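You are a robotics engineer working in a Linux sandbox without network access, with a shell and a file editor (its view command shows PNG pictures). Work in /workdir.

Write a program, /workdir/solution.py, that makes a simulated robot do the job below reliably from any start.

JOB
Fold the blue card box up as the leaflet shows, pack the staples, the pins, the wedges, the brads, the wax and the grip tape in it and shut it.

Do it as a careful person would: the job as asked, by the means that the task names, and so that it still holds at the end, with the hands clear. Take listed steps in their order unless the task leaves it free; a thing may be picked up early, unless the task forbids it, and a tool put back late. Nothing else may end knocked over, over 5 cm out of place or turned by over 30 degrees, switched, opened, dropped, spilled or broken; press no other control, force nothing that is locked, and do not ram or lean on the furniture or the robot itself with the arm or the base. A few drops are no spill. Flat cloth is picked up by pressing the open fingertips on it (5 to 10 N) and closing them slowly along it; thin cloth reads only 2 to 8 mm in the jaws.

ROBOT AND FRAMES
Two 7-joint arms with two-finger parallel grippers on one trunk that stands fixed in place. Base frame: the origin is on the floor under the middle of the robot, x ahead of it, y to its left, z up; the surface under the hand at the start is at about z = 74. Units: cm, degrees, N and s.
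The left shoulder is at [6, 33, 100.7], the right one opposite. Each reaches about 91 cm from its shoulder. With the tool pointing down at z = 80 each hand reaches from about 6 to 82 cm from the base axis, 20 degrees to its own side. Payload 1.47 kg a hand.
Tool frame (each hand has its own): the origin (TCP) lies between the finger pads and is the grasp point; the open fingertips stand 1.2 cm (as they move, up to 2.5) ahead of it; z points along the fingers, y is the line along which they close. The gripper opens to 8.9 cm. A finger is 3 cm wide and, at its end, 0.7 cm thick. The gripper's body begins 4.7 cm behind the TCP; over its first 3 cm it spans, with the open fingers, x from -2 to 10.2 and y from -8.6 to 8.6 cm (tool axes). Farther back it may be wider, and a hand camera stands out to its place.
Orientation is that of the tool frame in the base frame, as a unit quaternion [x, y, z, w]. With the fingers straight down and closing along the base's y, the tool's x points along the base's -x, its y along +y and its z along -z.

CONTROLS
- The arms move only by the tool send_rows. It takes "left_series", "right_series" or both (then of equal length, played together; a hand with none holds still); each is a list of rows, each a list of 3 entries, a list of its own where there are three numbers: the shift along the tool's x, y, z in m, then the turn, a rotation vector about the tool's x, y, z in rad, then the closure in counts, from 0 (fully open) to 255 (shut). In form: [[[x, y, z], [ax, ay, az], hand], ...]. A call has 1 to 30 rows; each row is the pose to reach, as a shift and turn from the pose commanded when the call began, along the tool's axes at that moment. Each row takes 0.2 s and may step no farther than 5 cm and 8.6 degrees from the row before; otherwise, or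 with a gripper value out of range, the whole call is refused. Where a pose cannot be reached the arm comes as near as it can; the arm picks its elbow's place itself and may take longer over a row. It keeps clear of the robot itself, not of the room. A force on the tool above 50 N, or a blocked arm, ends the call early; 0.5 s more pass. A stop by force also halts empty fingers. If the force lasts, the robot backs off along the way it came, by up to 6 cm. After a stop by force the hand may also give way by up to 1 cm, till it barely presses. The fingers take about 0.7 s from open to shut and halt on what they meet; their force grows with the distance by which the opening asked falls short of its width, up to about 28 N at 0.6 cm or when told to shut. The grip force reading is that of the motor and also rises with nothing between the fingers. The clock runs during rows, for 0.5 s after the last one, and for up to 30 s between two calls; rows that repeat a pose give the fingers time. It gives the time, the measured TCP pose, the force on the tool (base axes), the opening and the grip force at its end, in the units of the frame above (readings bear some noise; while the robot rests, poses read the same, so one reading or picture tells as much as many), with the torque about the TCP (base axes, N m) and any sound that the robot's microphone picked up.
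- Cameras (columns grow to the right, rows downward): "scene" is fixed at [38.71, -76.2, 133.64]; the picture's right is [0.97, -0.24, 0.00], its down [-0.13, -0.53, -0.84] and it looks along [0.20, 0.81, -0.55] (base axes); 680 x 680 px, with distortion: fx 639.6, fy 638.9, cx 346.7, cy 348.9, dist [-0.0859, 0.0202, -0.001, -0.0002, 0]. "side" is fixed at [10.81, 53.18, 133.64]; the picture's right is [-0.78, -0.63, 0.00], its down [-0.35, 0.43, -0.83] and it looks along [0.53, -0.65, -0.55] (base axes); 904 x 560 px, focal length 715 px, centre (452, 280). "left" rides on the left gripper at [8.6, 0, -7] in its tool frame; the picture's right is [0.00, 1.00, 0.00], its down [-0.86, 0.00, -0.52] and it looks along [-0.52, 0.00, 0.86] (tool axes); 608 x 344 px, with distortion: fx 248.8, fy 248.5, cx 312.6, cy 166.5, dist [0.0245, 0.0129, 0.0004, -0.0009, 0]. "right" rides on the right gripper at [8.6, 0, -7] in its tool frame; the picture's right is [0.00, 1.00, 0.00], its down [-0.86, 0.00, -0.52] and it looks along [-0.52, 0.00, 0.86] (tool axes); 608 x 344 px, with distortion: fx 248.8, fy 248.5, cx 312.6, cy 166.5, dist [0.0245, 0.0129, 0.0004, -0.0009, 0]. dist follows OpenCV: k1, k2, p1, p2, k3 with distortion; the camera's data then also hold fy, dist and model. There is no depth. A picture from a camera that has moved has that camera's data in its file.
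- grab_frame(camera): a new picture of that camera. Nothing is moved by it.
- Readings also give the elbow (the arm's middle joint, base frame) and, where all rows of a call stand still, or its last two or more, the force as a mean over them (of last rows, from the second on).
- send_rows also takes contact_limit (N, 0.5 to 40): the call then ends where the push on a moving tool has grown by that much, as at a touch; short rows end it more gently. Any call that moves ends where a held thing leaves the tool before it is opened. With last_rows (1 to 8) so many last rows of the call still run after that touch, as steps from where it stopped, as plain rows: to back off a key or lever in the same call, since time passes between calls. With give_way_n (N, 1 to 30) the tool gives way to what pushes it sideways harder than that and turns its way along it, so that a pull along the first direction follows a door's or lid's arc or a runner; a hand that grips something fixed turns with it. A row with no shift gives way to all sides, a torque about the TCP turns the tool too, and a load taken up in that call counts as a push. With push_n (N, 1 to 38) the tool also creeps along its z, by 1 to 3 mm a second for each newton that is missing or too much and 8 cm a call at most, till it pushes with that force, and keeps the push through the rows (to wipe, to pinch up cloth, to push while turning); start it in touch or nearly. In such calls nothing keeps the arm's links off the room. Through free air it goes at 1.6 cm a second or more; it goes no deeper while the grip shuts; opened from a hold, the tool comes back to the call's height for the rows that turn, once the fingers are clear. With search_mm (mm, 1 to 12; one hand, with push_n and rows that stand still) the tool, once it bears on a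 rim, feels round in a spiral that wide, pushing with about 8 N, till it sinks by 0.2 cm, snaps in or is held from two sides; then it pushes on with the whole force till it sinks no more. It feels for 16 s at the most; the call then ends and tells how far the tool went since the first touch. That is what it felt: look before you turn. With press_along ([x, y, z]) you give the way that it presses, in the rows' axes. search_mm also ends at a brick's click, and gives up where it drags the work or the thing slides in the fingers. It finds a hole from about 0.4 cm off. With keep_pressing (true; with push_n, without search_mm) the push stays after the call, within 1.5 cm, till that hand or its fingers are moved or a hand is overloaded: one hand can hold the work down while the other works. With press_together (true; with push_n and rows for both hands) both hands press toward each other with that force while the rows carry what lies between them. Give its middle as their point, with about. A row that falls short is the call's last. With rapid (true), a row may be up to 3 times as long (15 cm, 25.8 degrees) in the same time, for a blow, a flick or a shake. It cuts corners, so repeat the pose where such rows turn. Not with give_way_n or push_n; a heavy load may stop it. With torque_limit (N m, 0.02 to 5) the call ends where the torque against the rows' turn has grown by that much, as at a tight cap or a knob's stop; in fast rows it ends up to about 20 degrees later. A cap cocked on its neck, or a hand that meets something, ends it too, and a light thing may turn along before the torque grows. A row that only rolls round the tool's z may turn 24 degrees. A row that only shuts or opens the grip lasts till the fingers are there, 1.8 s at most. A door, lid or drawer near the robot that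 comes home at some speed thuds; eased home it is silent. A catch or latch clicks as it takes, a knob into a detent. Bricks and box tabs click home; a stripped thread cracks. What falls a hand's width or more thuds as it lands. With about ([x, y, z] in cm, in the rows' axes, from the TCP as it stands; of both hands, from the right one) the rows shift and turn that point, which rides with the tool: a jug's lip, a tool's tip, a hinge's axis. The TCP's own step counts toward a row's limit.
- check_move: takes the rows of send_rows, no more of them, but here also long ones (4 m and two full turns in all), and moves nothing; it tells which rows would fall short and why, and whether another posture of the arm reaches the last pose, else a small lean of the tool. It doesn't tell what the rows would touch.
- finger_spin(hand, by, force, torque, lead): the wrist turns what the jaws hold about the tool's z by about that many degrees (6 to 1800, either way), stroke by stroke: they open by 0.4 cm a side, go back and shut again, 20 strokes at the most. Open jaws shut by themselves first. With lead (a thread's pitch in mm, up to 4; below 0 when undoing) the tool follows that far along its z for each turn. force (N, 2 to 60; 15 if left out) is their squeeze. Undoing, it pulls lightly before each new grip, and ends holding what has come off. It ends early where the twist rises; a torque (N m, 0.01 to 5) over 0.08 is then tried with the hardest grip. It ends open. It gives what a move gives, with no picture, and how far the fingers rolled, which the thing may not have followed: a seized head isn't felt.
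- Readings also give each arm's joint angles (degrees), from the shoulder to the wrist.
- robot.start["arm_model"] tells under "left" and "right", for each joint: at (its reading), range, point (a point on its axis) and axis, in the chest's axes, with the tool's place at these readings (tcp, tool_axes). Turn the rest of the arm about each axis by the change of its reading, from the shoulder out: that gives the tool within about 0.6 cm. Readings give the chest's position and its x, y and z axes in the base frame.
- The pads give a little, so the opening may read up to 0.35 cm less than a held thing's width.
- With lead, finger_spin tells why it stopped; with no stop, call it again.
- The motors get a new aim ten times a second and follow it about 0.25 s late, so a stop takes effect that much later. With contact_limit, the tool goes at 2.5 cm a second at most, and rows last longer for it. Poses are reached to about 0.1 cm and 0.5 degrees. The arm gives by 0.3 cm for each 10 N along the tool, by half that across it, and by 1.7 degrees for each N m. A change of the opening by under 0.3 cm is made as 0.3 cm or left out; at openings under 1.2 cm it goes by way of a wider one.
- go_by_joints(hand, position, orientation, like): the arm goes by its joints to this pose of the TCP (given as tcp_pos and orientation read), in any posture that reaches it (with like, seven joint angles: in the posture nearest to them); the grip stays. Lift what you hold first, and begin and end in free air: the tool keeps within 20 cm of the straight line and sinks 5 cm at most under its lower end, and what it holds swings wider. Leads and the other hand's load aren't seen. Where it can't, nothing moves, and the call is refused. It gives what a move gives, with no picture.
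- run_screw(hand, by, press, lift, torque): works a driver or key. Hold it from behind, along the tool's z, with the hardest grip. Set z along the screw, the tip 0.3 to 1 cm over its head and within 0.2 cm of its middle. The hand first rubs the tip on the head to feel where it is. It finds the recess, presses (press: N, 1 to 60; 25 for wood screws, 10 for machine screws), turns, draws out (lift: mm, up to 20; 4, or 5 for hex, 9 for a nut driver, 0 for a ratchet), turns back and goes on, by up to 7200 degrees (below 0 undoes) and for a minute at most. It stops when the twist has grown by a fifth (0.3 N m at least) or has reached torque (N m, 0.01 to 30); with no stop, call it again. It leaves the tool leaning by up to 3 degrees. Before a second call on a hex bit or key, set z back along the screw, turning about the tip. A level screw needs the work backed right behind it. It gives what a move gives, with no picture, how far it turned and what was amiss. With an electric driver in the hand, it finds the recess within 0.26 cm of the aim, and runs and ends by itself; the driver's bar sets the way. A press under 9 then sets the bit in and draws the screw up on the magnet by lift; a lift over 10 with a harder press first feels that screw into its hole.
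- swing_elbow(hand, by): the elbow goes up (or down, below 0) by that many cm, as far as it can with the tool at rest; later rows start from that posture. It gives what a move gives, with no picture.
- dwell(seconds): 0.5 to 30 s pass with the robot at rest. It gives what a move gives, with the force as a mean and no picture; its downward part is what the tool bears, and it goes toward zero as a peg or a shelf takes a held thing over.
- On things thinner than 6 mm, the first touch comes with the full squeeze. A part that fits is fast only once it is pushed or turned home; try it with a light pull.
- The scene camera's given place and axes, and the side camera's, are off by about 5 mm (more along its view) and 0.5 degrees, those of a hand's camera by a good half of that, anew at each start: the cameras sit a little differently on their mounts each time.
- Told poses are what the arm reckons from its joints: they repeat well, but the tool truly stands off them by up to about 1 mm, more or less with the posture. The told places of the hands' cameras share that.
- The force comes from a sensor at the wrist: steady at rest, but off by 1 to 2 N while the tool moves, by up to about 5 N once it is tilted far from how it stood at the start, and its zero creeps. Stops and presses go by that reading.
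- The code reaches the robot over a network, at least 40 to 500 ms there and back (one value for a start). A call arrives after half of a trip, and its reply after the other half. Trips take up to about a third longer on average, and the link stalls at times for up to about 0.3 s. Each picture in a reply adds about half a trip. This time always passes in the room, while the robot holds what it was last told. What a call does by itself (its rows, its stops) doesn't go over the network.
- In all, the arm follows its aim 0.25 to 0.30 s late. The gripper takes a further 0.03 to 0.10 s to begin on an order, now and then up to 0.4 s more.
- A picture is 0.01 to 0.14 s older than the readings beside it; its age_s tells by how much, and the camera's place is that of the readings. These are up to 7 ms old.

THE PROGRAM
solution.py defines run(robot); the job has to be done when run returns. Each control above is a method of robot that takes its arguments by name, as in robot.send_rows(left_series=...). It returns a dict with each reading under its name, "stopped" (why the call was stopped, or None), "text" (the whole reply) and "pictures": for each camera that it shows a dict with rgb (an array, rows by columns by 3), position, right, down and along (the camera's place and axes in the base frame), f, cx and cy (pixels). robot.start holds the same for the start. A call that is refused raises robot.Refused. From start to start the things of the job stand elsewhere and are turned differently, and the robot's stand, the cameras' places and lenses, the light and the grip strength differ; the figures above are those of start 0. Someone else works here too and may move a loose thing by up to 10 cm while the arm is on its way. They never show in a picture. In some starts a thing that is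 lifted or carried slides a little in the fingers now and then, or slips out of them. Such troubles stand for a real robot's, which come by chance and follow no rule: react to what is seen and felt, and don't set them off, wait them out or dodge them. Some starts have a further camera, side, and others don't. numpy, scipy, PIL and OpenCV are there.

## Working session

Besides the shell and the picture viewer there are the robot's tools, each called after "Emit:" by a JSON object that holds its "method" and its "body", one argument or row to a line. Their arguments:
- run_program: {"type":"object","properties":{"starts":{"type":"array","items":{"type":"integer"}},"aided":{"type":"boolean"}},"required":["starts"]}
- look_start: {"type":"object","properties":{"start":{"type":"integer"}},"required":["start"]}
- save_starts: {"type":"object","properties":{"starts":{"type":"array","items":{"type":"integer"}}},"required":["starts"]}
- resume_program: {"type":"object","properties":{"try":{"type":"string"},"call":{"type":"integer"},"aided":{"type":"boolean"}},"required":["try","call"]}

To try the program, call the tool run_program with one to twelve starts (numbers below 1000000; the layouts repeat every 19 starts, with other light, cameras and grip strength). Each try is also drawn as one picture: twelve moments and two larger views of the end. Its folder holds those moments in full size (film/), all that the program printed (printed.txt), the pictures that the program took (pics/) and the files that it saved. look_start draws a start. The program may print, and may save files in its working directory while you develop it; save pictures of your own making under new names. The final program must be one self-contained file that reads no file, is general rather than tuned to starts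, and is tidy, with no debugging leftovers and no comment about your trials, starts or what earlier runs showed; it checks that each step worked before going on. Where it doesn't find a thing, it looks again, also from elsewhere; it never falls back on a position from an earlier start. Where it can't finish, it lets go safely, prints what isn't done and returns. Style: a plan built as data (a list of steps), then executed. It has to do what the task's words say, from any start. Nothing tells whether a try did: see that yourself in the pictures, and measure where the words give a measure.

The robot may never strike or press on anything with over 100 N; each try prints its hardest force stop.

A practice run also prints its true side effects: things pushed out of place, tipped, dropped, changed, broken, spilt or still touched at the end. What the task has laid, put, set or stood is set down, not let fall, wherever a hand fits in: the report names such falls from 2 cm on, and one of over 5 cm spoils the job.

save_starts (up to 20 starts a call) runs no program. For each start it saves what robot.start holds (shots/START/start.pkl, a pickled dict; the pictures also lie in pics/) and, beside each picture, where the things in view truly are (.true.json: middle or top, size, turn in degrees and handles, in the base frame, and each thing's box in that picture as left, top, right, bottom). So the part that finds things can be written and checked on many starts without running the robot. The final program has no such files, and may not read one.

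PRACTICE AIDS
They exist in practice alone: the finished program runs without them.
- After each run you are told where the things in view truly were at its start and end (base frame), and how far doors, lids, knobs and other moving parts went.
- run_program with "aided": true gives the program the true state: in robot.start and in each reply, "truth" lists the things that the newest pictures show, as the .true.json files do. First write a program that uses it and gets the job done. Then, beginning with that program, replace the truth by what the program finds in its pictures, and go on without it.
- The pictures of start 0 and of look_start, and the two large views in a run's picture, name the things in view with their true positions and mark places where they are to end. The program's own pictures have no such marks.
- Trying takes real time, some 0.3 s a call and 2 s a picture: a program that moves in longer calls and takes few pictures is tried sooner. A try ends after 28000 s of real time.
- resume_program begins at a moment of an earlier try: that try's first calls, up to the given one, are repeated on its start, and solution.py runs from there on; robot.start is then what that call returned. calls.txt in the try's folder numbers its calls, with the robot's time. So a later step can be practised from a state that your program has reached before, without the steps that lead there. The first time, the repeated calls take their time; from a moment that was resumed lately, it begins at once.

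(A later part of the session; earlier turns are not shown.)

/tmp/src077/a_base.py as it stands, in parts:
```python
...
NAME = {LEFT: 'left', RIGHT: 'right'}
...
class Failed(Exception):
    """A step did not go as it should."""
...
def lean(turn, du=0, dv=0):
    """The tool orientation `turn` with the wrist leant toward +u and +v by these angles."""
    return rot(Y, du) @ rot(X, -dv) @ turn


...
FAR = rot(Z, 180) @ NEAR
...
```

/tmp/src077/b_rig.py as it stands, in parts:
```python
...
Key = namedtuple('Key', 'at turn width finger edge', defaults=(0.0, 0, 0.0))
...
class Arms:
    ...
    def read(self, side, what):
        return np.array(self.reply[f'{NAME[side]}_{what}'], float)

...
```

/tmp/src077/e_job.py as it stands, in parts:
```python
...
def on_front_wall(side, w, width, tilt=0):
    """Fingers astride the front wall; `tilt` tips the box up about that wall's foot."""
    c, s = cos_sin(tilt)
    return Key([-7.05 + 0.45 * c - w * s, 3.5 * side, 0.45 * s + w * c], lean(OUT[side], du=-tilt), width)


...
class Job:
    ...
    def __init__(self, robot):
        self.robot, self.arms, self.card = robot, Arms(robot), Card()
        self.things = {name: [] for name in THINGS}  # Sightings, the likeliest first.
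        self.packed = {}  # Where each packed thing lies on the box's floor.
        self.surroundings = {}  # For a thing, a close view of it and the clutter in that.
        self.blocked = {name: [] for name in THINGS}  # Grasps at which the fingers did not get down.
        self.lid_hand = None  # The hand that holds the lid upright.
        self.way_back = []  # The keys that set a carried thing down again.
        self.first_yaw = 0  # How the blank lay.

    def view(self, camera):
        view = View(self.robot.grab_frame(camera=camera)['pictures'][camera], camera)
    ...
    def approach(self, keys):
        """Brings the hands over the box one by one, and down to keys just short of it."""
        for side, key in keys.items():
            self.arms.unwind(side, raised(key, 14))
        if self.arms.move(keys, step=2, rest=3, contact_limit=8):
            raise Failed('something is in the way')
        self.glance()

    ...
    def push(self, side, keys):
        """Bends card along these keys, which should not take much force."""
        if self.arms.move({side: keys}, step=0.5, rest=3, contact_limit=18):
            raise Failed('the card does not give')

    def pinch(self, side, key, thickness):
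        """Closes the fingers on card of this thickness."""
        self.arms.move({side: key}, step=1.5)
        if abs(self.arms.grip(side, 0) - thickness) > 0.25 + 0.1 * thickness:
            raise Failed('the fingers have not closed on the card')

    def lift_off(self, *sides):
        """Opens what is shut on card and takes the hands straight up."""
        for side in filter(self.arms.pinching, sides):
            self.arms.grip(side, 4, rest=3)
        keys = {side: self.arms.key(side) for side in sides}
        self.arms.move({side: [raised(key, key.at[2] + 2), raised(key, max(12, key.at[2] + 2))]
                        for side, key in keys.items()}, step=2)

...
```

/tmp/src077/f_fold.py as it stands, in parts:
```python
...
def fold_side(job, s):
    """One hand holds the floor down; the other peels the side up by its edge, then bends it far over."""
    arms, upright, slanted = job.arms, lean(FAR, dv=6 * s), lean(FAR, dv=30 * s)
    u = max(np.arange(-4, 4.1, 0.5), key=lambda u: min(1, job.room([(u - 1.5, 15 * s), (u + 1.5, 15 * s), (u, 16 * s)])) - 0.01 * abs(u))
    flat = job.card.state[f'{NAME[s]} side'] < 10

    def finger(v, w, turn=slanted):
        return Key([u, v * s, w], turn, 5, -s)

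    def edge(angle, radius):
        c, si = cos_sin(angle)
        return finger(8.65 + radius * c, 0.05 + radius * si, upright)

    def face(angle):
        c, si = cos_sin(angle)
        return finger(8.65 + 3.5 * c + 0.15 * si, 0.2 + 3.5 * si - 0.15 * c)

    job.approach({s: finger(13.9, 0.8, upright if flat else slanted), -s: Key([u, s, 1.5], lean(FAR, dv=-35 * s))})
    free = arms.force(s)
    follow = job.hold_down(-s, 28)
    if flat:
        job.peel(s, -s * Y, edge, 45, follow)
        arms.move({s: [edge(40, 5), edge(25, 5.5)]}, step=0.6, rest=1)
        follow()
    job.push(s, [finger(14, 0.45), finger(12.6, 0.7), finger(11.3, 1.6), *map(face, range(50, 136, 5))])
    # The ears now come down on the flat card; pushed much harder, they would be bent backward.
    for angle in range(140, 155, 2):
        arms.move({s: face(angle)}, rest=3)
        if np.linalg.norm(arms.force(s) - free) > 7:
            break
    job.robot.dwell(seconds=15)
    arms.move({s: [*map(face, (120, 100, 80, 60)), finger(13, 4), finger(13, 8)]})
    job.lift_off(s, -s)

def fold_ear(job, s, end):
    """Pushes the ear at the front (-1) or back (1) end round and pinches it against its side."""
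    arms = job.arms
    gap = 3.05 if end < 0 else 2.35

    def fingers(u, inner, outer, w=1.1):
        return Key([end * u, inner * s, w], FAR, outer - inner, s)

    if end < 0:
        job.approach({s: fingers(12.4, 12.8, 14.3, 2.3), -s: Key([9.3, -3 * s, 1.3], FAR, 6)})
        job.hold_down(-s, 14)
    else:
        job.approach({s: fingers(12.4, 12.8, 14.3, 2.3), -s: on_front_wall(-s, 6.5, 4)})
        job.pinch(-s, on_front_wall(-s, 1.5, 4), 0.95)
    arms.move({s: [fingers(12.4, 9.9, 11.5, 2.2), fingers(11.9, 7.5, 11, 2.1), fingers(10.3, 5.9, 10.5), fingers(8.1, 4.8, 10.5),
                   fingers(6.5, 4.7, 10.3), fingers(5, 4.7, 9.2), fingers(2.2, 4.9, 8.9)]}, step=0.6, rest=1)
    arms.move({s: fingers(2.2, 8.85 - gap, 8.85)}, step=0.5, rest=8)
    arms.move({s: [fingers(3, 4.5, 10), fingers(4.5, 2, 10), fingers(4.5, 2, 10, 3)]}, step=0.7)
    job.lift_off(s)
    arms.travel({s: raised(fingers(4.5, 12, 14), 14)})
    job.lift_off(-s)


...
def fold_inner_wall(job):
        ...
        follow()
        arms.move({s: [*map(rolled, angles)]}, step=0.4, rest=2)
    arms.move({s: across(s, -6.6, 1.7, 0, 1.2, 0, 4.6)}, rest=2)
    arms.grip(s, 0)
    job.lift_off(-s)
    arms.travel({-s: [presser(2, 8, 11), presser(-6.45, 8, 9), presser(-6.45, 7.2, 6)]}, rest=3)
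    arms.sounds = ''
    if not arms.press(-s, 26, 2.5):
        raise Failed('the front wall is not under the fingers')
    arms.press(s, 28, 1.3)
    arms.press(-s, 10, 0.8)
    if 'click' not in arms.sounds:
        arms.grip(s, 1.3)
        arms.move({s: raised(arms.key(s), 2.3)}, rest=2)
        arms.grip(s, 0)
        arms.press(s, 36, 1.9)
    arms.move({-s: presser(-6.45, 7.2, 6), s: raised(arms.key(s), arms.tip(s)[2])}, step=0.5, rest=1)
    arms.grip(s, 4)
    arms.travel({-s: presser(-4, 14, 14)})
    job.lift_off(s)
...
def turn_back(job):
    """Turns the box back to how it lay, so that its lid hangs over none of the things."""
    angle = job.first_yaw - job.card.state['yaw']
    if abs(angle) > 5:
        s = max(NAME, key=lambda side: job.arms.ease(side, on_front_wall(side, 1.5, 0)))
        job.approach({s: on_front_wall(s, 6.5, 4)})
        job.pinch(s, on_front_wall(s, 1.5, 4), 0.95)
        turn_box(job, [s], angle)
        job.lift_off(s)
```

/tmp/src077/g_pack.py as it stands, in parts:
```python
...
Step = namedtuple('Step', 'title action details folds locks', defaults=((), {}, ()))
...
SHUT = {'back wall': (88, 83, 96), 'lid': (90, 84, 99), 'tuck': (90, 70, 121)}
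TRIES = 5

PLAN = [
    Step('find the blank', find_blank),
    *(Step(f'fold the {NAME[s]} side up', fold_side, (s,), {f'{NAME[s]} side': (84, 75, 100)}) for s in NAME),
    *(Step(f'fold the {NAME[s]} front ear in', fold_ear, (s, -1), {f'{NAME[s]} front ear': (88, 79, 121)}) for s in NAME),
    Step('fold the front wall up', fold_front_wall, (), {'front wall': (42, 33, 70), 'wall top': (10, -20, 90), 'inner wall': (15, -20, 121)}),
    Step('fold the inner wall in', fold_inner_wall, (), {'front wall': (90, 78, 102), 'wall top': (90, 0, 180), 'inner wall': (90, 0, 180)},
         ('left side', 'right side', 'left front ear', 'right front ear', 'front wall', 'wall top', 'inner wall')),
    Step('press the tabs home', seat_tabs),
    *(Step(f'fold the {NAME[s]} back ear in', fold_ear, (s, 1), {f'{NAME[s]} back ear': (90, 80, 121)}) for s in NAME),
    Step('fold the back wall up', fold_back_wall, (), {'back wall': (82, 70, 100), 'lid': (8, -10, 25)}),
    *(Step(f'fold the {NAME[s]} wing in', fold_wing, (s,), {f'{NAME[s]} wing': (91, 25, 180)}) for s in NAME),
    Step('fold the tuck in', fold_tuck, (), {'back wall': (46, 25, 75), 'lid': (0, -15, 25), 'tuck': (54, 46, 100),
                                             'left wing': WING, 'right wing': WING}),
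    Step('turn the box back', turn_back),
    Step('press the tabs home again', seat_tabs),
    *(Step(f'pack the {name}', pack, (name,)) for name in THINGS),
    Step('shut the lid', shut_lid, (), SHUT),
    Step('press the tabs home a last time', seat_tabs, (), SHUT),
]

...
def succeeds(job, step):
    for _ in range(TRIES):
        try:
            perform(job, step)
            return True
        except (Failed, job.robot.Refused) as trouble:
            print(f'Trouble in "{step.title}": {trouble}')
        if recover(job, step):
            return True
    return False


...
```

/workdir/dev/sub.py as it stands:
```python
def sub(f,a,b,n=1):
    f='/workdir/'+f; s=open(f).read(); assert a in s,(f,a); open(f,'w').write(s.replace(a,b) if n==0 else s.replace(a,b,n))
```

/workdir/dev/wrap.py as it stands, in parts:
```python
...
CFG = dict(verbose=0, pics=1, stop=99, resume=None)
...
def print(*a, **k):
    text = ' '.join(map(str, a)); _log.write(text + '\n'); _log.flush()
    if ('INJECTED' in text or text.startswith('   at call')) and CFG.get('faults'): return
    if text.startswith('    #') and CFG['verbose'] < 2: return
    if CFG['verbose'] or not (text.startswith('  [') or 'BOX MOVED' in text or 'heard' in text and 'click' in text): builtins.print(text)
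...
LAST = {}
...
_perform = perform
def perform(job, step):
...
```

```bash
cd /workdir; cat > /tmp/e1.py <<'EOF'
exec(open('/workdir/dev/sub.py').read())
sub('src/e_job.py', """        self.first_yaw = 0  # How the blank lay.
""", """        self.first_yaw = 0  # How the blank lay.
        self.tabs_loose = False  # Whether the front wall has been held since its tabs were pressed home.
""")
sub('src/e_job.py', """    def lift_off(self, *sides):
""", """    def hold_front_wall(self, side):
        self.tabs_loose = True
        self.pinch(side, on_front_wall(side, 1.5, 4), 0.95)

    def lift_off(self, *sides):
""")
s = open('src/f_fold.py').read()
print(s.count("job.pinch(-s, on_front_wall(-s, 1.5, 4), 0.95)"), s.count("job.pinch(s, on_front_wall(s, 1.5, 4), 0.95)"))
s = s.replace("job.pinch(-s, on_front_wall(-s, 1.5, 4), 0.95)", "job.hold_front_wall(-s)").replace("job.pinch(s, on_front_wall(s, 1.5, 4), 0.95)", "job.hold_front_wall(s)")
open('src/f_fold.py', 'w').write(s)
sub('src/f_fold.py', """            raise Failed('the front wall is not under the fingers')
    job.lift_off(s)
""", """            raise Failed('the front wall is not under the fingers')
    job.tabs_loose = False
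    job.lift_off(s)
""")
sub('src/g_pack.py', """    for _ in range(TRIES):
        try:
            perform(job, step)
""", """    for attempt in range(TRIES):
        try:
            if attempt and job.tabs_loose and step.action is not seat_tabs:
                perform(job, TABS)
            perform(job, step)
""")
sub('src/g_pack.py', """TRIES = 5
""", """TABS = Step('press the tabs home', seat_tabs)
TRIES = 5
""")
sub('src/g_pack.py', """    Step('press the tabs home', seat_tabs),
    *(Step""", """    TABS,
    *(Step""")
sub('src/g_pack.py', """    Step('press the tabs home again', seat_tabs),
""", """    TABS,
""")
sub('src/g_pack.py', """    Step('press the tabs home a last time', seat_tabs, (), SHUT),
""", """    TABS._replace(folds=SHUT),
""")
sub('src/g_pack.py', "(84, 75, 100)", "(84, 74, 100)")
sub('src/g_pack.py', "(54, 46, 100)", "(54, 44, 100)")
sub('src/f_fold.py', """    flat = job.card.state[f'{NAME[s]} side'] < 10

    def finger(v, w, turn=slanted):""", """    flat, standing = job.card.state[f'{NAME[s]} side'] < 10, job.card.state[f'{NAME[s]} side'] > 50

    def finger(v, w, turn=slanted):""")
sub('src/f_fold.py', """    job.approach({s: finger(13.9, 0.8, upright if flat else slanted), -s: Key([u, s, 1.5], lean(FAR, dv=-35 * s))})
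""", """    start = finger(12, 2) if standing else finger(13.9, 0.8, upright if flat else slanted)
    job.approach({s: start, -s: Key([u, s, 1.5], lean(FAR, dv=-35 * s))})
""")
sub('src/f_fold.py', """    job.push(s, [finger(14, 0.45), finger(12.6, 0.7), finger(11.3, 1.6), *map(face, range(50, 136, 5))])
""", """    under = [] if standing else [finger(14, 0.45), finger(12.6, 0.7), finger(11.3, 1.6)]
    job.push(s, [*under, *map(face, range(50, 136, 5))])
""")
EOF
python3 /tmp/e1.py; cat dev/wrap.py; cat src/d_things.py
```

```text
3 1


# ============================ DEV WRAPPER (not in the final program)
import pickle, glob, time as _time, os, sys, traceback
CFG = dict(verbose=0, pics=1, stop=99, resume=None)
exec(open('/workdir/dev/cfg.py').read())
np.set_printoptions(precision=2, suppress=True, linewidth=200)
import builtins
_log = open('log.txt', 'w')
def print(*a, **k):
    text = ' '.join(map(str, a)); _log.write(text + '\n'); _log.flush()
    if ('INJECTED' in text or text.startswith('   at call')) and CFG.get('faults'): return
    if text.startswith('    #') and CFG['verbose'] < 2: return
    if CFG['verbose'] or not (text.startswith('  [') or 'BOX MOVED' in text or 'heard' in text and 'click' in text): builtins.print(text)
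class Proxy:
    def __init__(s, robot):
        s.r, s.start, s.Refused, s.n, s.t, s.truth, s.heard = robot, robot.start, robot.Refused, 0, 0, {}, []
        s.note(robot.start)
    def note(s, rep):
        s.t = rep.get('time', s.t)
        for t in rep.get('truth', []) or []: s.truth[t['name'].replace('blue card box ', '').replace('lid wing','wing').replace('lid front flap','tuck').replace('lid flap','tuck')] = (s.n, t)
        for t in rep.get('truth', []) or []:
            if 'card box' not in t['name'] and 'centre' in t:
                old = s.__dict__.setdefault('was', {}).get(t['name']); c = np.array(t['centre']); s.was[t['name']] = (s.n, c)
                if old and np.linalg.norm(old[1] - c) > .6 and c[2] < 75.1 and old[1][2] < 75.1: print(f"   {t['name']} moved in calls {old[0]}..{s.n} by", c - old[1])
        b = s.truth.get('blue card box')
        if b and b[0] == s.n:
            b = np.array([*b[1]['centre'], b[1]['yaw'] / 5])
            if 'box' in s.__dict__ and np.abs(b - s.box).max() > CFG.get('moved', 1.2): print(f'   BOX MOVED [{s.n}] t={s.t}', (b - s.box) * [1, 1, 1, 5])
            s.box = b
        if rep.get('heard'): print(f'   heard[{s.n}]', rep['heard'])
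        if rep.get('stopped') and CFG['verbose'] and ('left the tool' not in rep['stopped'] or CFG['verbose'] > 1): print(f'   stop[{s.n}]', rep['stopped'][:150])
        for k in rep:
            if 'out of reach' in k and rep[k] != 'row 1': print(f'   reach[{s.n}]', k, rep[k], rep['left_joint angles'], rep['right_joint angles'])
    def __getattr__(s, name):
        def call(**k):
            s.n += 1
            rep = getattr(s.r, name)(**k); s.note(rep); return rep
        return call
NV = [0]
def overlay(card, v):
    im = np.ascontiguousarray(v.rgb[:, :, ::-1].astype(np.uint8)); fr = panel_frames(card.state)
    for o in outlines(fr, v): cv2.polylines(im, [np.round(np.clip(o,-3000,3000) * 8).astype(np.int32)], True, (0, 255, 255), 1, cv2.LINE_AA, 3)
    if v.camera == 'scene':
        c = v.project(np.array([card.state['x'] + 3, card.state['y'], TABLE + 6]))
        x, y = int(np.clip(c[0] - 152, 0, 680 - 304)), int(np.clip(c[1] - 100, 0, 680 - 172))
        im = cv2.resize(im[y:y + 172, x:x + 304], (608, 344))
    return im
def keep(job, views, tag):
    if not CFG['pics']: return
    NV[0] += 1
    pickle.dump((dict(job.card.state), dict(job.card.mounts), [(v.camera, {**v.picture, 'rgb': cv2.imencode('.png', np.asarray(v.picture['rgb'], np.uint8))[1]}) for v in views],
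                 {k: t for k, (n, t) in job.robot.truth.items() if n > job.robot.n - 3}, tag), open(f'p{NV[0]:03d}.pkl', 'wb'))
    ims = [overlay(job.card, v) for v in views]
    while len(ims) < 3: ims.insert(0, 0 * ims[0])
    im = np.hstack(ims); cv2.putText(im, f'{NV[0]} {tag}', (5, 20), 0, 0.7, (0, 0, 255), 2)
    cv2.imwrite(f'v{NV[0]:03d}.jpg', im)
SH = lambda n: ''.join(w[0] for w in n.split()) if ' ' in n else n
def report(job):
    st, T, n = job.card.state, job.robot.truth, job.robot.n
    out = ''
    b = T.get('blue card box')
    if b and b[0] > n - 4:
        b = b[1]; out += f" err({st['x']-b['centre'][0]:.1f},{st['y']-b['centre'][1]:.1f},{(st['yaw']-b['yaw']-90+180)%360-180:.0f})"
    out += f" at({st['x']:.0f},{st['y']:.0f},{st['yaw']:.0f})"
    for c in CREASES:
        t = T.get(c); t = t[1]['now'] if t and t[0] > n - 4 else None
        if (st[c] > 3 and st[c] != 90) or (t is not None and abs(t - st[c]) > 4): out += f" {SH(c)}={st[c]:.0f}" + (f"/{t:.0f}" if t is not None else '')
    return out
_views, _fit, _look, _glance, _move, _pinch, _grip = Job.views, Card.fit, Job.look, Job.glance, Arms.move, Job.pinch, Arms.grip
LAST = {}
_unwind = Arms.unwind
def unwind(arms, side, key):
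    _unwind(arms, side, key)
    if CFG['verbose'] > 1: print('    unwind', NAME[side], arms.read(side, 'joint angles').round())
Arms.unwind = unwind
def views(job, sides=NAME): LAST['v'] = _views(job, sides); return LAST['v']
def fit(card, *a, **k): LAST['q'] = _fit(card, *a, **k); LAST['s'] = dict(card.state); return LAST['q']
def look(job, *a, **k):
    try: return _look(job, *a, **k)
    finally:
        keep(job, LAST['v'], 'look ' + LAST['step']); print(f"{'  ' if LAST['q'] > .62 else ' ?'}[{job.robot.n} t={job.robot.t:.0f} v{NV[0]}] {LAST['step']}: q={LAST['q']:.2f}" + report(job))
def glance(job, *a, **k):
    bad = True
    try: r = _glance(job, *a, **k); bad = False; return r
    finally:
        if bad or CFG['verbose']:
            keep(job, LAST['v'], 'glance ' + LAST['step'])
            print(f"   glance v{NV[0]} q={LAST['q']:.2f} d=", np.array([LAST['s'][n] - job.card.state[n] for n in ('x', 'y', 'yaw')]))
def move(arms, goals, *a, **k):
    who = sys._getframe(1).f_code.co_name
    if CFG.get('weak_wing') and who == 'fold_wing' and k.get('step') == 0.4:
        CFG['weak_wing'] -= 1; print('   weak wing'); s, ks = next(iter(goals.items())); goals = {s: ks[:2]}
    if who == 'set_down' and k.get('step') == 2.5 and k.get('rest') == 3 and CFG.get('drop', {}).get(LAST['step'][9:]):
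        at, yaw = CFG['drop'].pop(LAST['step'][9:]); s, ks = next(iter(goals.items())); print('   dropping at', at)
        _move(arms, {s: [ks[0], ks[1]._replace(at=[*at[:2], 7.2], turn=rot(Z, yaw) @ FAR), ks[1]._replace(at=at, turn=rot(Z, yaw) @ FAR)]}, step=2.5, rest=1)
        load, arms.load = arms.load, {}
        _move(arms, {s: arms.key(s)._replace(width=5)}, rest=3); _move(arms, {s: arms.key(s)._replace(width=ks[1].width)}, rest=3); arms.load = load; arms.check_load()
    r = _move(arms, goals, *a, **k)
    if 1:
        fr = sys._getframe(1)
        while fr.f_code.co_name in ('travel', 'shift', 'grip', 'move', 'press'): fr = fr.f_back
        print(f'    #{arms.robot.n} {fr.f_code.co_name}:{fr.f_lineno}', *(f"{NAME[s][0]} {arms.tip(s)} d{arms.tip(s)-arms.key(s).at} F{arms.force(s).round(0)} w{arms.width(s):.2f} g{float(arms.read(s,'finger_force')):.0f}" for s in NAME))
    if CFG.get('trace'):
        fr = sys._getframe(1)
        while fr.f_code.co_name in ('travel', 'shift', 'grip', 'move', 'push', 'press'): fr = fr.f_back
        if fr.f_code.co_name in CFG['trace']:
            ims = []; n0 = arms.robot.n
            for cam in CFG.get('cams', ['scene']):
                if cam in NAME: cam = NAME[cam]
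                v = View(arms.robot.r.grab_frame(camera=cam)['pictures'][cam], cam) if 0 else None
                rep = arms.robot.grab_frame(camera=cam); v = View(rep['pictures'][cam], cam); im = v.rgb[:, :, ::-1].astype(np.uint8)
                if cam in ('scene', 'side'):
                    c = v.project(arms.origin + arms.axes @ CFG.get('focus', [-7, 0, 4])); x, y = int(np.clip(c[0] - 100, 0, im.shape[1] - 200)), int(np.clip(c[1] - 86, 0, im.shape[0] - 172))
                    im = cv2.resize(im[y:y + 172, x:x + 200], (400, 344), interpolation=cv2.INTER_CUBIC)
                ims.append(im)
            NT[0] += 1; im = np.hstack(ims); cv2.putText(im, f'{NT[0]}', (5, 20), 0, 0.7, (0, 0, 255), 2); cv2.imwrite(f't{NT[0]:03d}.jpg', im)
            T = arms.robot.truth
            print(f'      t{NT[0]}', *(f"{SH(c)}={T[c][1]['now']:.0f}" for c in CREASES if c in T and T[c][0] > n0 and c in CFG.get('show', CREASES)), 'box', arms.local(np.array(T['blue card box'][1]['centre'])).round(1), T['blue card box'][1].get('tilt'))
    return r
NT = [0]
Job.views, Card.fit, Job.look, Job.glance, Arms.move = views, fit, look, glance, move
import random
_play = Arms.play
FAULT = {}
COUNTS_ = dict(fold_side=23, fold_ear=10, fold_front_wall=24, fold_inner_wall=23, seat_tabs=8, fold_back_wall=12, fold_wing=10, fold_tuck=12, turn_back=5, pack=14, shut_lid=18)
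def play(arms, paths, limits):
    if FAULT.get('in') is not None:
        FAULT['in'] -= 1
        if FAULT['in'] < 0:
            FAULT['in'] = None
            n = len(next(iter(paths.values()))); k = RNG.randrange(n) + 1
            _play(arms, {s: p[:k] for s, p in paths.items()}, limits)
            fr = sys._getframe(1)
            while fr.f_code.co_name not in COUNTS_ and fr.f_code.co_name != 'raise_lid' and fr.f_back: fr = fr.f_back
            raise Failed(f'INJECTED {fr.f_code.co_name}:{fr.f_lineno} {k}/{n} [{arms.robot.n}]')
    return _play(arms, paths, limits)
Arms.play = play
_check_look = Job.look
def look2(job, *a, **k):
    FAULT['in'] = None
    return _check_look(job, *a, **k)
Job.look = look2
RNG = random.Random()
_free_slot, _set_down = free_slot, set_down
def free_slot(job, name):
    return _free_slot(job, name) + CFG.get('bias', {}).get(name, 0)
def set_down(job, name, s):
    r = _set_down(job, name, s); t = job.robot.truth.get(name)
    print(f"  [{name} packed at", r, 'truly', job.arms.local(np.array(t[1]['centre'])) if t else None, ']')
    return np.array(THINGS[name].slot) if CFG.get('blind') else r
_perform = perform
def perform(job, step):
    i = PLAN.index(step); LAST['step'] = step.title.replace('fold the ', '')
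    if i >= CFG['stop']: raise SystemExit
    if i and LAST.get('saved') != i:
        LAST['saved'] = i
        d = {k: v for k, v in job.__dict__.items() if k not in ('robot', 'arms', 'card', 'way_back', 'surroundings')}; d['blocked'] = {n: [] for n in THINGS}
        a = {k: v for k, v in job.arms.__dict__.items() if k != 'robot'}; a['reply'] = {k: v for k, v in a['reply'].items() if k != 'pictures'}
        d['things'] = {n: [tuple(s) for s in v] for n, v in d['things'].items()}
        pickle.dump((i, d, a, job.card.__dict__), open(f'st{job.robot.n}.pkl', 'wb'))
    LAST['n', i] = LAST.get(('n', i), 0) + 1
    if LAST['n', i] > CFG.get('tries', 9): raise SystemExit
    FAULT['in'] = None
    if CFG.get('faults') and LAST['n', i] == 1 and step.action.__name__ in COUNTS_ and RNG.random() < CFG['faults'].get(step.action.__name__, CFG['faults'][0]):
        FAULT['in'] = RNG.randrange(2, COUNTS_[step.action.__name__])
    try: _perform(job, step)
    except Failed: print(f'   at call {job.robot.n}, step from {max(int(f[2:-4]) for f in glob.glob("st*.pkl") + ["st0.pkl"])}, v{NV[0]}:', '>'.join(f'{f.name}:{f.lineno}' for f in traceback.extract_tb(sys.exc_info()[2])[2:])); raise
_run, _Job = run, Job
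def run(robot):
    global Job, PLAN
    RNG.seed(str(robot.start['left_tcp_pos']) + str(robot.start['pictures']['scene']['position'] if 'scene' in robot.start.get('pictures', {}) else '') + str(CFG.get('seed')))
    p = Proxy(robot); t0 = _time.time()
    if CFG['resume'] and robot.start.get('time', 1) > 0:
        name, call = CFG['resume']
        i, d, a, c = pickle.load(open(glob.glob(f'/workdir/runs/{name}*/st{call}.pkl')[0], 'rb'))
        p.start = pickle.load(open('/workdir/shots/0/start.pkl', 'rb')); p.n = call
        job = _Job(p); d['things'] = {n: [Sighting(*s) for s in v] for n, v in d['things'].items()}
        if isinstance(d['packed'], list): d['packed'] = {n: np.array(THINGS[n].slot) for n in d['packed']}
        c['mounts'] = {k: np.pad(m, (0, 9 - len(m))) for k, m in c['mounts'].items()}
        job.__dict__.update(d); job.arms.__dict__.update(a); job.card.__dict__.update(c)
        Job = lambda r: job
        if 'blocked' not in d: i += (i >= 7) + (i >= 14)
        if CFG.get('step'): i = CFG['step']
        if 'first_yaw' not in d: job.first_yaw = c['state']['yaw'] - d['turned']
        if CFG.get('at'):
            p.n = CFG['at']; job.arms.reply = robot.start; job.arms.aim = {s: (*job.arms.pose(s), job.arms.width(s)) for s in NAME}; LAST['step'] = 'relook'
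            print(*(f'{NAME[s]} {job.arms.tip(s)} F{job.arms.force(s)} w{job.arms.width(s)}' for s in NAME)); job.let_go(); job.look(likely_angles(PLAN[i].folds))
        full = list(PLAN); PLAN[:i] = [Step(f'skip{k}', lambda job: None) for k in range(i)]
        inner = globals()['perform']
        globals()['perform'] = lambda job, step: None if step.title.startswith('skip') else inner(job, step)
    try: _run(p)
    except SystemExit: pass
    except Exception: traceback.print_exc(file=sys.stdout)
    print('end:', *(f"{SH(c)}={p.truth[c][1]['now']:.0f}" for c in ('back wall', 'lid', 'tuck', 'wall top') if c in p.truth))
    print(f'calls {p.n} sim {p.t:.0f} real {_time.time()-t0:.0f}')


# ---------------------------------------------------------------------------- the six things

HEIGHT = 1.8
DISC = np.array([cos_sin(angle) for angle in range(0, 360, 15)])
BORDER = DISC / np.abs(DISC / (2.1, 1.4)).max(1, keepdims=True)

# Each thing shows as a `patch` of some `size`.  Along its `ring` it has a `tint`: how much redder and
# bluer than the table it is there.  The fingers grip it by its `width` and set it down at its `slot`.
Thing = namedtuple('Thing', 'patch size ring tint width slot')
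THINGS = {
    'staples': Thing('white', (4.0, 2.25), BORDER, (0.55, 0.15), 3.2, (3.0, 5.1)),
    'pins': Thing('white', (4.8, 3.35), BORDER, (-0.15, 0.24), 3.2, (3.0, -5.1)),
    'wedges': Thing('white', (3.85, 2.15), BORDER, (0.0, -0.48), 3.2, (-2.4, 5.1)),
    'brads': Thing('white', (4.15, 2.5), BORDER, (-0.42, 0.03), 3.2, (-2.4, -5.1)),
    'wax': Thing('orange', (3.1, 3.1), DISC * 1.1, (0.24, -0.3), 4.0, (3.0, 0.0)),
    'grip tape': Thing('black', (4.2, 4.1), DISC * 1.7, (-0.1, 0.22), 4.0, (-2.4, 0.0)),
}
Sighting = namedtuple('Sighting', 'doubt at yaw')


def on_level(view, pixels, height):
    """The points at this height over the table that the pixels show."""
    lens = view.picture
    matrix = np.array([[lens['f'], 0, lens['cx']], [0, lens['f'], lens['cy']], [0, 0, 1]])
    flat = cv2.undistortPoints(np.asarray(pixels, float).reshape(-1, 1, 2), matrix, lens.get('dist'))[:, 0]
    rays = np.pad(flat, ((0, 0), (0, 1)), constant_values=1) @ view.axes.T
    return view.eye + rays * (TABLE + height - view.eye[2]) / np.minimum(rays[:, 2:], -0.05)


def patches(view, mask, height):
    """The middle, size and direction of each whole patch of a mask, taken to lie at this height."""
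    mask = cv2.morphologyEx(mask.astype(np.uint8), cv2.MORPH_CLOSE, np.ones((3, 3), np.uint8))
    mask = cv2.morphologyEx(mask, cv2.MORPH_OPEN, np.ones((3, 3), np.uint8))
    for contour in cv2.findContours(mask, cv2.RETR_LIST, cv2.CHAIN_APPROX_SIMPLE)[0]:
        whole = np.all((contour > 1) & (contour < np.array(mask.shape[::-1]) - 2))
        if whole and cv2.contourArea(contour, oriented=True) < -40:
            middle, size, yaw = cv2.minAreaRect(on_level(view, contour, height)[:, :2].astype(np.float32))
            yield middle, np.sort(size)[::-1], yaw + 90 * (size[0] < size[1])


def among_fingers(view):
    """The rows of a hand's picture into which its own fingers reach."""
    return (np.arange(len(view.dark)) > 188)[:, None]


def clutter(view):
    """Where a hand's picture shows something other than the bare table or the hand's own fingers."""
    red, blue, bright = view.tints
    fingers = cv2.dilate(np.uint8(view.dark & among_fingers(view)), np.ones((9, 9), np.uint8))
    mask = np.uint8((np.hypot(red, blue) > 0.13) | (bright < -0.6)) & (1 - fingers)
    return cv2.morphologyEx(mask, cv2.MORPH_CLOSE, np.ones((7, 7), np.uint8))


def sightings(view, level=0.0):
    """The places where a picture may show each thing, if that stands `level` cm over the table."""
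    red, blue, bright = view.tints
    grey = (np.abs(blue - 0.27) < 0.18) & (np.abs(red + 0.16) < 0.21)
    # Each kind of patch with its mask, its height and how much of its size the mask leaves out.
    masks = [('white', grey & (bright > 0), HEIGHT, 0),
             ('orange', (red - blue > 0.14) & (red > -0.02) & (blue < -0.07) & (bright > -0.55), HEIGHT, 0),
             ('black', (bright < -0.5) & (blue > 0) & (red > -0.33), 0.6 * HEIGHT, 0),
             ('black', (blue < 0.14) | among_fingers(view), HEIGHT, 1.55)]
    close = view.eye[2] < TABLE + 20
    if close:  # In the hand's shadow a label may be darker than the table.
        masks.append(('white', grey & (bright > -0.25), HEIGHT, 0))

    def doubt(thing, top, size, yaw):
        def along(image, ring):
            return sample(image, view.project(top + np.pad(ring, ((0, 0), (0, 1))) @ rot(Z, yaw).T))

        # From close by, a narrow ring shows its colour more fully.
        tint, usual = np.median([along(red, thing.ring), along(blue, thing.ring)], 1), np.array(thing.tint)
        doubts = [*(size - thing.size) / 0.9, *(tint - usual * np.clip(tint @ usual / (usual @ usual), 1, 1.6)) / 0.4,
                  3.2 * max(0, along(grey & (bright > -0.7), 4 * DISC).mean() - (0.35 if close else 0.15))]
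        if thing.patch == 'orange':  # A tin has no hole.
            doubts.append(3 * min(0, along(bright, 0.3 * DISC).mean() - along(bright, thing.ring).mean()))
        if thing.patch == 'black':  # A roll's side draws its patch out, and its core is as brown as the table.
            slant = np.linalg.norm((top - view.eye)[:2]) / (view.eye - top)[2]
            doubts[0] -= np.clip(doubts[0], 0, 2 * slant)
            doubts.append(6 * max(0, np.median(along(blue, 0.8 * DISC))))
            doubts += [6 * max(0, np.median(along(bright, ring)) + 0.4) for ring in (thing.ring, 0.8 * DISC)]
        return np.linalg.norm(doubts)

    found = {name: [] for name in THINGS}
    for patch, mask, height, more in masks:
        for middle, size, yaw in patches(view, mask, level + height):
            top = np.array([*middle, TABLE + level + HEIGHT])
            least, name = min((doubt(thing, top, size + more, yaw), name)
                              for name, thing in THINGS.items() if thing.patch == patch)
            if patch == 'white':  # A pale side face draws the patch out toward the camera.
                axes = rot(Z, yaw)[:, :2]
                top += axes @ (np.maximum(size - THINGS[name].size, 0) / 2 * unit((top - view.eye) @ axes))
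            if least < 1.4:
                found[name].append(Sighting(least, top, yaw))
    return found
```

```bash
cd /workdir; cat > /tmp/e2.py <<'EOF'
exec(open('/workdir/dev/sub.py').read())
sub('dev/wrap.py', """    i = PLAN.index(step); LAST['step'] = step.title.replace('fold the ', '')
""", """    i = LAST['i']; LAST['step'] = step.title.replace('fold the ', '')
    if step is not PLAN[i]: return _perform(job, step)
""")
sub('dev/wrap.py', """_perform = perform
""", """_perform, _succeeds = perform, succeeds
def succeeds(job, step):
    LAST['i'] = LAST.get('i', -1) + 1
    if LAST['i'] in CFG.get('twice', ()) and not step.title.startswith('skip'):
        _succeeds(job, step); print('   ONCE MORE', step.title)
    return _succeeds(job, step)
""")
EOF
python3 /tmp/e2.py; dev/b "verbose=1, twice=(1,2), stop=3"; cat src/c_card.py
```

```text
# ---------------------------------------------------------------------------- pictures

WOOD = np.array([0.17, 0, -0.27])  # The logarithms of the table's red, green and blue in white light, less the green's.


def wood_colour(logs):
    """The colour of the table's wood in a picture that is given as logarithms."""
    red, green, blue = np.moveaxis(logs, 2, 0)
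    warmth = red - blue
    wood = (warmth > 0.15) & (warmth < 1.1) & (np.abs(red - green - 0.4 * warmth) < 0.15) & (red > 4.28)
    if not wood.any():
        return WOOD + np.median(green)
    # In warm light the floor looks brown as well, but it stays the greyer of the two.
    return np.median(logs[wood & (warmth > np.percentile(warmth[wood], 80) - 0.2)], 0)


class View:
    """One picture.  `mount` corrects its camera's place and turn in the camera's axes, then its place in the base's."""

    def __init__(self, picture, camera):
        self.camera, self.picture = camera, picture
        self.rgb = np.asarray(picture['rgb'], np.float32)
        logs = np.log(cv2.GaussianBlur(self.rgb, (0, 0), 0.7) + 10)
        wood = wood_colour(logs[::2, ::2])
        red, green, blue = np.moveaxis(logs - wood, 2, 0)
        self.tints = red - green, blue - green, green  # How much redder, bluer and brighter than the wood each pixel is.
        red, _, blue = np.moveaxis((self.rgb + 10) * np.exp(WOOD + wood[1] - wood) - 10, 2, 0)
        self.blueness = blue - red
        self.dark = self.rgb.max(2) < 62
        is_blue = self.blueness > 0.18 * (blue + red) + 6
        # Card may lie behind the black hands, and in the scene's picture behind the white arms.
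        white = (self.blueness > -0.12 * (blue + red)) | (self.rgb.min(2) > 235)
        unknown = self.dark | (camera == 'scene') & white
        self.evidence = np.where(is_blue, 1, np.where(unknown, 0, -1)).astype(np.float32)
        self.remount(np.zeros(9))

    def remount(self, mount):
        axes = np.array([self.picture[name] for name in ('right', 'down', 'along')]).T
        self.eye = self.picture['position'] + axes @ mount[:3] + mount[6:]
        self.axes = axes @ from_rotvec(np.radians(mount[3:6]))

    def project(self, points):
        """Pixels of points of the base frame; those behind the camera come to lie far outside."""
        x, y, z = np.moveaxis((points - self.eye) @ self.axes, -1, 0)
        x, y = x / np.maximum(z, 0.5), y / np.maximum(z, 0.5)
        k1, k2, p1, p2, _ = self.picture.get('dist', np.zeros(5))
        r2 = np.minimum(x * x + y * y, 2.5)
        gain = 1 + r2 * (k1 + r2 * k2) + 2 * np.clip(p1 * y + p2 * x, -0.01, 0.01)
        return np.stack([self.picture['cx'] + self.picture['f'] * (x * gain + p2 * r2),
                         self.picture['cy'] + self.picture.get('fy', self.picture['f']) * (y * gain + p1 * r2)], -1)

    def cover(self, outlines):
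        mask = np.zeros(self.dark.shape, np.uint8)
        for outline in outlines:
            cv2.fillPoly(mask, [np.round(outline * 8).astype(np.int32)], 1, shift=3)
        return mask


def sample(image, pixels, outside=0.0):
    """The picture's values at these pixels, interpolated."""
    return map_coordinates(image, [pixels[..., 1], pixels[..., 0]], np.float32, order=1, cval=outside)


# ---------------------------------------------------------------------------- the card

def both_sides(*corners):
    return [*corners, *((u, -v) for u, v in reversed(corners))]


# The flat blank: each panel's parent, a point and the axis of its crease, and its outline.
PANELS = {
    'floor': (None, (0, 0), Y, both_sides((-6.9, 8.65), (6.9, 8.65))),
    'front wall': ('floor', (-6.9, 0), Y, both_sides((-11.7, 8.6), (-6.9, 8.6))),
    'wall top': ('front wall', (-11.7, 0), Y, both_sides((-12.33, 8.3), (-11.7, 8.3))),
    'inner wall': ('wall top', (-12.33, 0), Y, both_sides(
        (-16.8, 2.9), (-17.15, 2.9), (-17.15, 6.4), (-16.8, 6.4), (-16.8, 8.05), (-12.33, 8.05))),
    'back wall': ('floor', (6.9, 0), -Y, both_sides((6.9, 8.6), (11.7, 8.6))),
    'lid': ('back wall', (11.7, 0), -Y, both_sides((11.7, 8.15), (24.45, 8.15))),
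    'tuck': ('lid', (24.45, 0), -Y, both_sides((24.45, 7.6), (28.3, 6.5))),
}
for _side, _name in NAME.items():
    for _part, _parent, _crease, _axis, _outline in (
            ('side', 'floor', (0, 8.65), X * _side, [(-6.6, 8.65), (-6.6, 13.35), (6.6, 13.35), (6.6, 8.65)]),
            ('front ear', f'{_name} side', (-6.6, 0), Y,
             [(-6.6, 8.9), (-12.45, 8.9), (-12.45, 12.1), (-10.5, 13.15), (-6.6, 13.15)]),
            ('back ear', f'{_name} side', (6.6, 0), -Y,
             [(6.6, 8.9), (12.05, 8.9), (12.05, 12.1), (10.1, 13.15), (6.6, 13.15)]),
            ('wing', 'lid', (0, 8.15), X * _side,
             [(12.4, 8.15), (12.8, 9.5), (14.3, 10.95), (16.7, 12.1), (22.2, 12.1), (23.7, 8.15)])):
        PANELS[f'{_name} {_part}'] = (_parent, np.multiply(_crease, (1, _side)), _axis, np.multiply(_outline, (1, _side)))
CREASES = list(PANELS)[1:]


def along_outline(corners, step=0.6):
    """Points along an outline, each followed by one a little farther on."""
    corners, points = np.array(corners, float), []
    for start, end in zip(corners, np.roll(corners, -1, 0)):
        for t in np.linspace(0, 1, math.ceil(np.linalg.norm(end - start) / step), endpoint=False):
            points += [start + t * (end - start), start + t * (end - start) + 0.1 * unit(end - start)]
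    return np.pad(points, ((0, 0), (0, 1)))


RIMS = {name: along_outline(panel[3]) for name, panel in PANELS.items()}


def panel_frames(state):
    """The turn and shift that take each panel from the flat blank to the base frame."""
    frames = {'floor': (rot(Z, state['yaw']), np.array([state['x'], state['y'], TABLE + 0.15]))}
    for name in CREASES:
        parent, crease, axis, _ = PANELS[name]
        (turn, shift), fold, pivot = frames[parent], rot(axis, state[name]), np.array([*crease, 0.0])
        frames[name] = (turn @ fold, shift + turn @ (pivot - fold @ pivot))
    return frames


def outlines(frames, view):
    """The pixels of the panels' rims, on the faces that the camera sees."""
    faces = [RIMS[name] @ turn.T + shift + turn[:, 2] * math.copysign(0.15, (view.eye - shift) @ turn[:, 2])
             for name, (turn, shift) in frames.items()]
    return np.split(view.project(np.vstack(faces)), np.cumsum([len(face) for face in faces[:-1]]))


def find_edges(frames, view, reach):
    """Pairs points of the model's silhouette with the blue's edge, at most `reach` pixels across.

    Returns their numbers, their outward directions, the edge's pixels and how many were sought.
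    """
    rims = outlines(frames, view)
    mask, pixels = view.cover(rims), np.vstack(rims)
    at, normal = pixels[::2], unit((pixels[1::2] - pixels[::2]) @ [[0, 1], [-1, 0]] + 1e-9)
    normal *= np.where(sample(mask, at + 3 * normal) > 0.5, -1, 1)[:, None]
    inner, close, outer = (sample(mask, at + k * normal, 0.5) for k in (-3, 1.7, 6))
    hidden = (sample(view.evidence, at - 4 * normal) == 0) | (sample(view.evidence, at + 5 * normal) == 0)
    numbers = np.flatnonzero((inner > 0.9) & (close < 0.4) & (outer < 0.1) & ~hidden)
    at, normal, steps = at[numbers], normal[numbers], np.arange(-reach, reach + 0.1, 0.25)

    def line(image, shift):
        return sample(image, at[:, None] + (steps + shift)[:, None] * normal[:, None])

    drop = line(view.blueness, -1.2) - line(view.blueness, 1.2)
    drop *= (line(view.evidence, -2.5) > 0.5) & (line(view.evidence, 5) < -0.5)
    best = np.argmax(drop * (1 - 0.3 * (steps / reach) ** 2), 1)
    found = (drop[np.arange(len(best)), best] > 15) & (np.abs(steps[best]) < reach)
    return 2 * numbers[found], normal[found], (at + steps[best][:, None] * normal)[found], len(numbers)


class Card:
    """Where the box is and how far each crease is folded, as the pictures show it."""

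    def __init__(self):
        self.state = {'x': 45.0, 'y': 0.0, 'yaw': 0.0, **dict.fromkeys(CREASES, 0.0)}
        self.mounts = {camera: np.zeros(9) for camera in (*NAME.values(), 'scene')}
        self.locked = ()

    def search(self, views, span, swing):
        """Tries places all round the present one, and keeps the one that lies most on blue."""
        frames = panel_frames({**self.state, 'x': 0, 'y': 0, 'yaw': 0})
        points = np.vstack([(0.75 * RIMS[name] + 0.25 * RIMS[name].mean(0))[::14] @ turn.T + shift
                            for name, (turn, shift) in frames.items()])
        steps = np.arange(-span, span + 0.1, 1.2)
        places = np.array([[self.state['x'] + x, self.state['y'] + y, 0] for x in steps for y in steps])
        yaws = self.state['yaw'] + np.arange(-swing, swing + 0.1, 5)
        scores = np.array([sum(sample(view.evidence, view.project(places[:, None] + points @ rot(Z, yaw).T)).sum(1)
                               for view in views) for yaw in yaws])
        i, j = np.unravel_index(scores.argmax(), scores.shape)
        self.state.update(x=places[j, 0], y=places[j, 1], yaw=yaws[i])

    def agreement(self, views, changes):
        frames = panel_frames({**self.state, **changes})
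        return sum(cv2.sumElems(view.evidence * view.cover(outlines(frames, view)))[0] for view in views)

    def scan(self, views, likely):
        """Gives creases the angles whose silhouette agrees best, starting from the `likely` and the present ones."""
        guesses = [dict(likely), {crease: self.state[crease] for crease in likely}]
        for guess in guesses:
            for crease, start in list(guess.items()):
                guess[crease] = max(range(0, 121, 6), key=lambda angle: (
                    self.agreement(views, {**guess, crease: angle}) - 2 * abs(angle - start)))
        self.state.update(max(guesses, key=lambda guess: (
            self.agreement(views, guess) - 2 * sum(abs(guess[crease] - likely[crease]) for crease in likely))))

    def lock(self, creases):
        self.locked += creases
        self.state.update(dict.fromkeys(creases, 90))

    def loose(self):
        """The creases that have been folded and may still swing."""
        return [name for name in CREASES if self.state[name] > 3 and name not in self.locked]

    def fit(self, views, loose=(), calibrate=False):
        """Fits the place, the `loose` creases and maybe the cameras' mounts to the blue's edges.

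        Returns the share of the silhouette that then lies on such an edge.
        """
        names = ['x', 'y', 'yaw', *loose]
        start = np.array([*(self.state[name] for name in names), *np.concatenate(list(self.mounts.values()))])
        slack = np.array([3, 3, 10] + [12] * len(loose) + ([0.2, 0.2, 0.5] + [0.2] * 6) * 2 + [0.5] * 9)
        free = len(start) if calibrate else len(names)

        def apply(values):
            self.state.update(zip(names, values))
            self.mounts = dict(zip(self.mounts, values[len(names):].reshape(-1, 9)))
            for view in views:
                view.remount(self.mounts[view.camera])
            return panel_frames(self.state)

        def misses(values):
            frames = apply(values)
            return np.concatenate([((np.vstack(outlines(frames, view))[numbers] - edge) * normal).sum(1)
                                   for view, (numbers, normal, edge, _) in zip(views, pairs)])

        values = start.copy()
        for reach in (16, 12, 8, 6, 4, 3):
            frames = apply(values)
            pairs = [find_edges(frames, view, reach) for view in views]
            miss = misses(values)
            slope = np.array([(misses(values + 0.01 * d) - miss) / 0.01 for d in np.eye(len(start))[:free]]).T
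            change, hold = np.zeros(free), 4 / slack[:free] ** 2
            for _ in range(8):
                weighted = slope.T / (1 + ((miss + slope @ change) / (reach / 4)) ** 2) ** 2
                change = -np.linalg.solve(weighted @ slope + np.diag(hold), weighted @ miss + hold * (values - start)[:free])
            values[:free] += change
        return np.sum(np.abs(misses(values)) < 1.8) / max(40, sum(pair[3] for pair in pairs))
```

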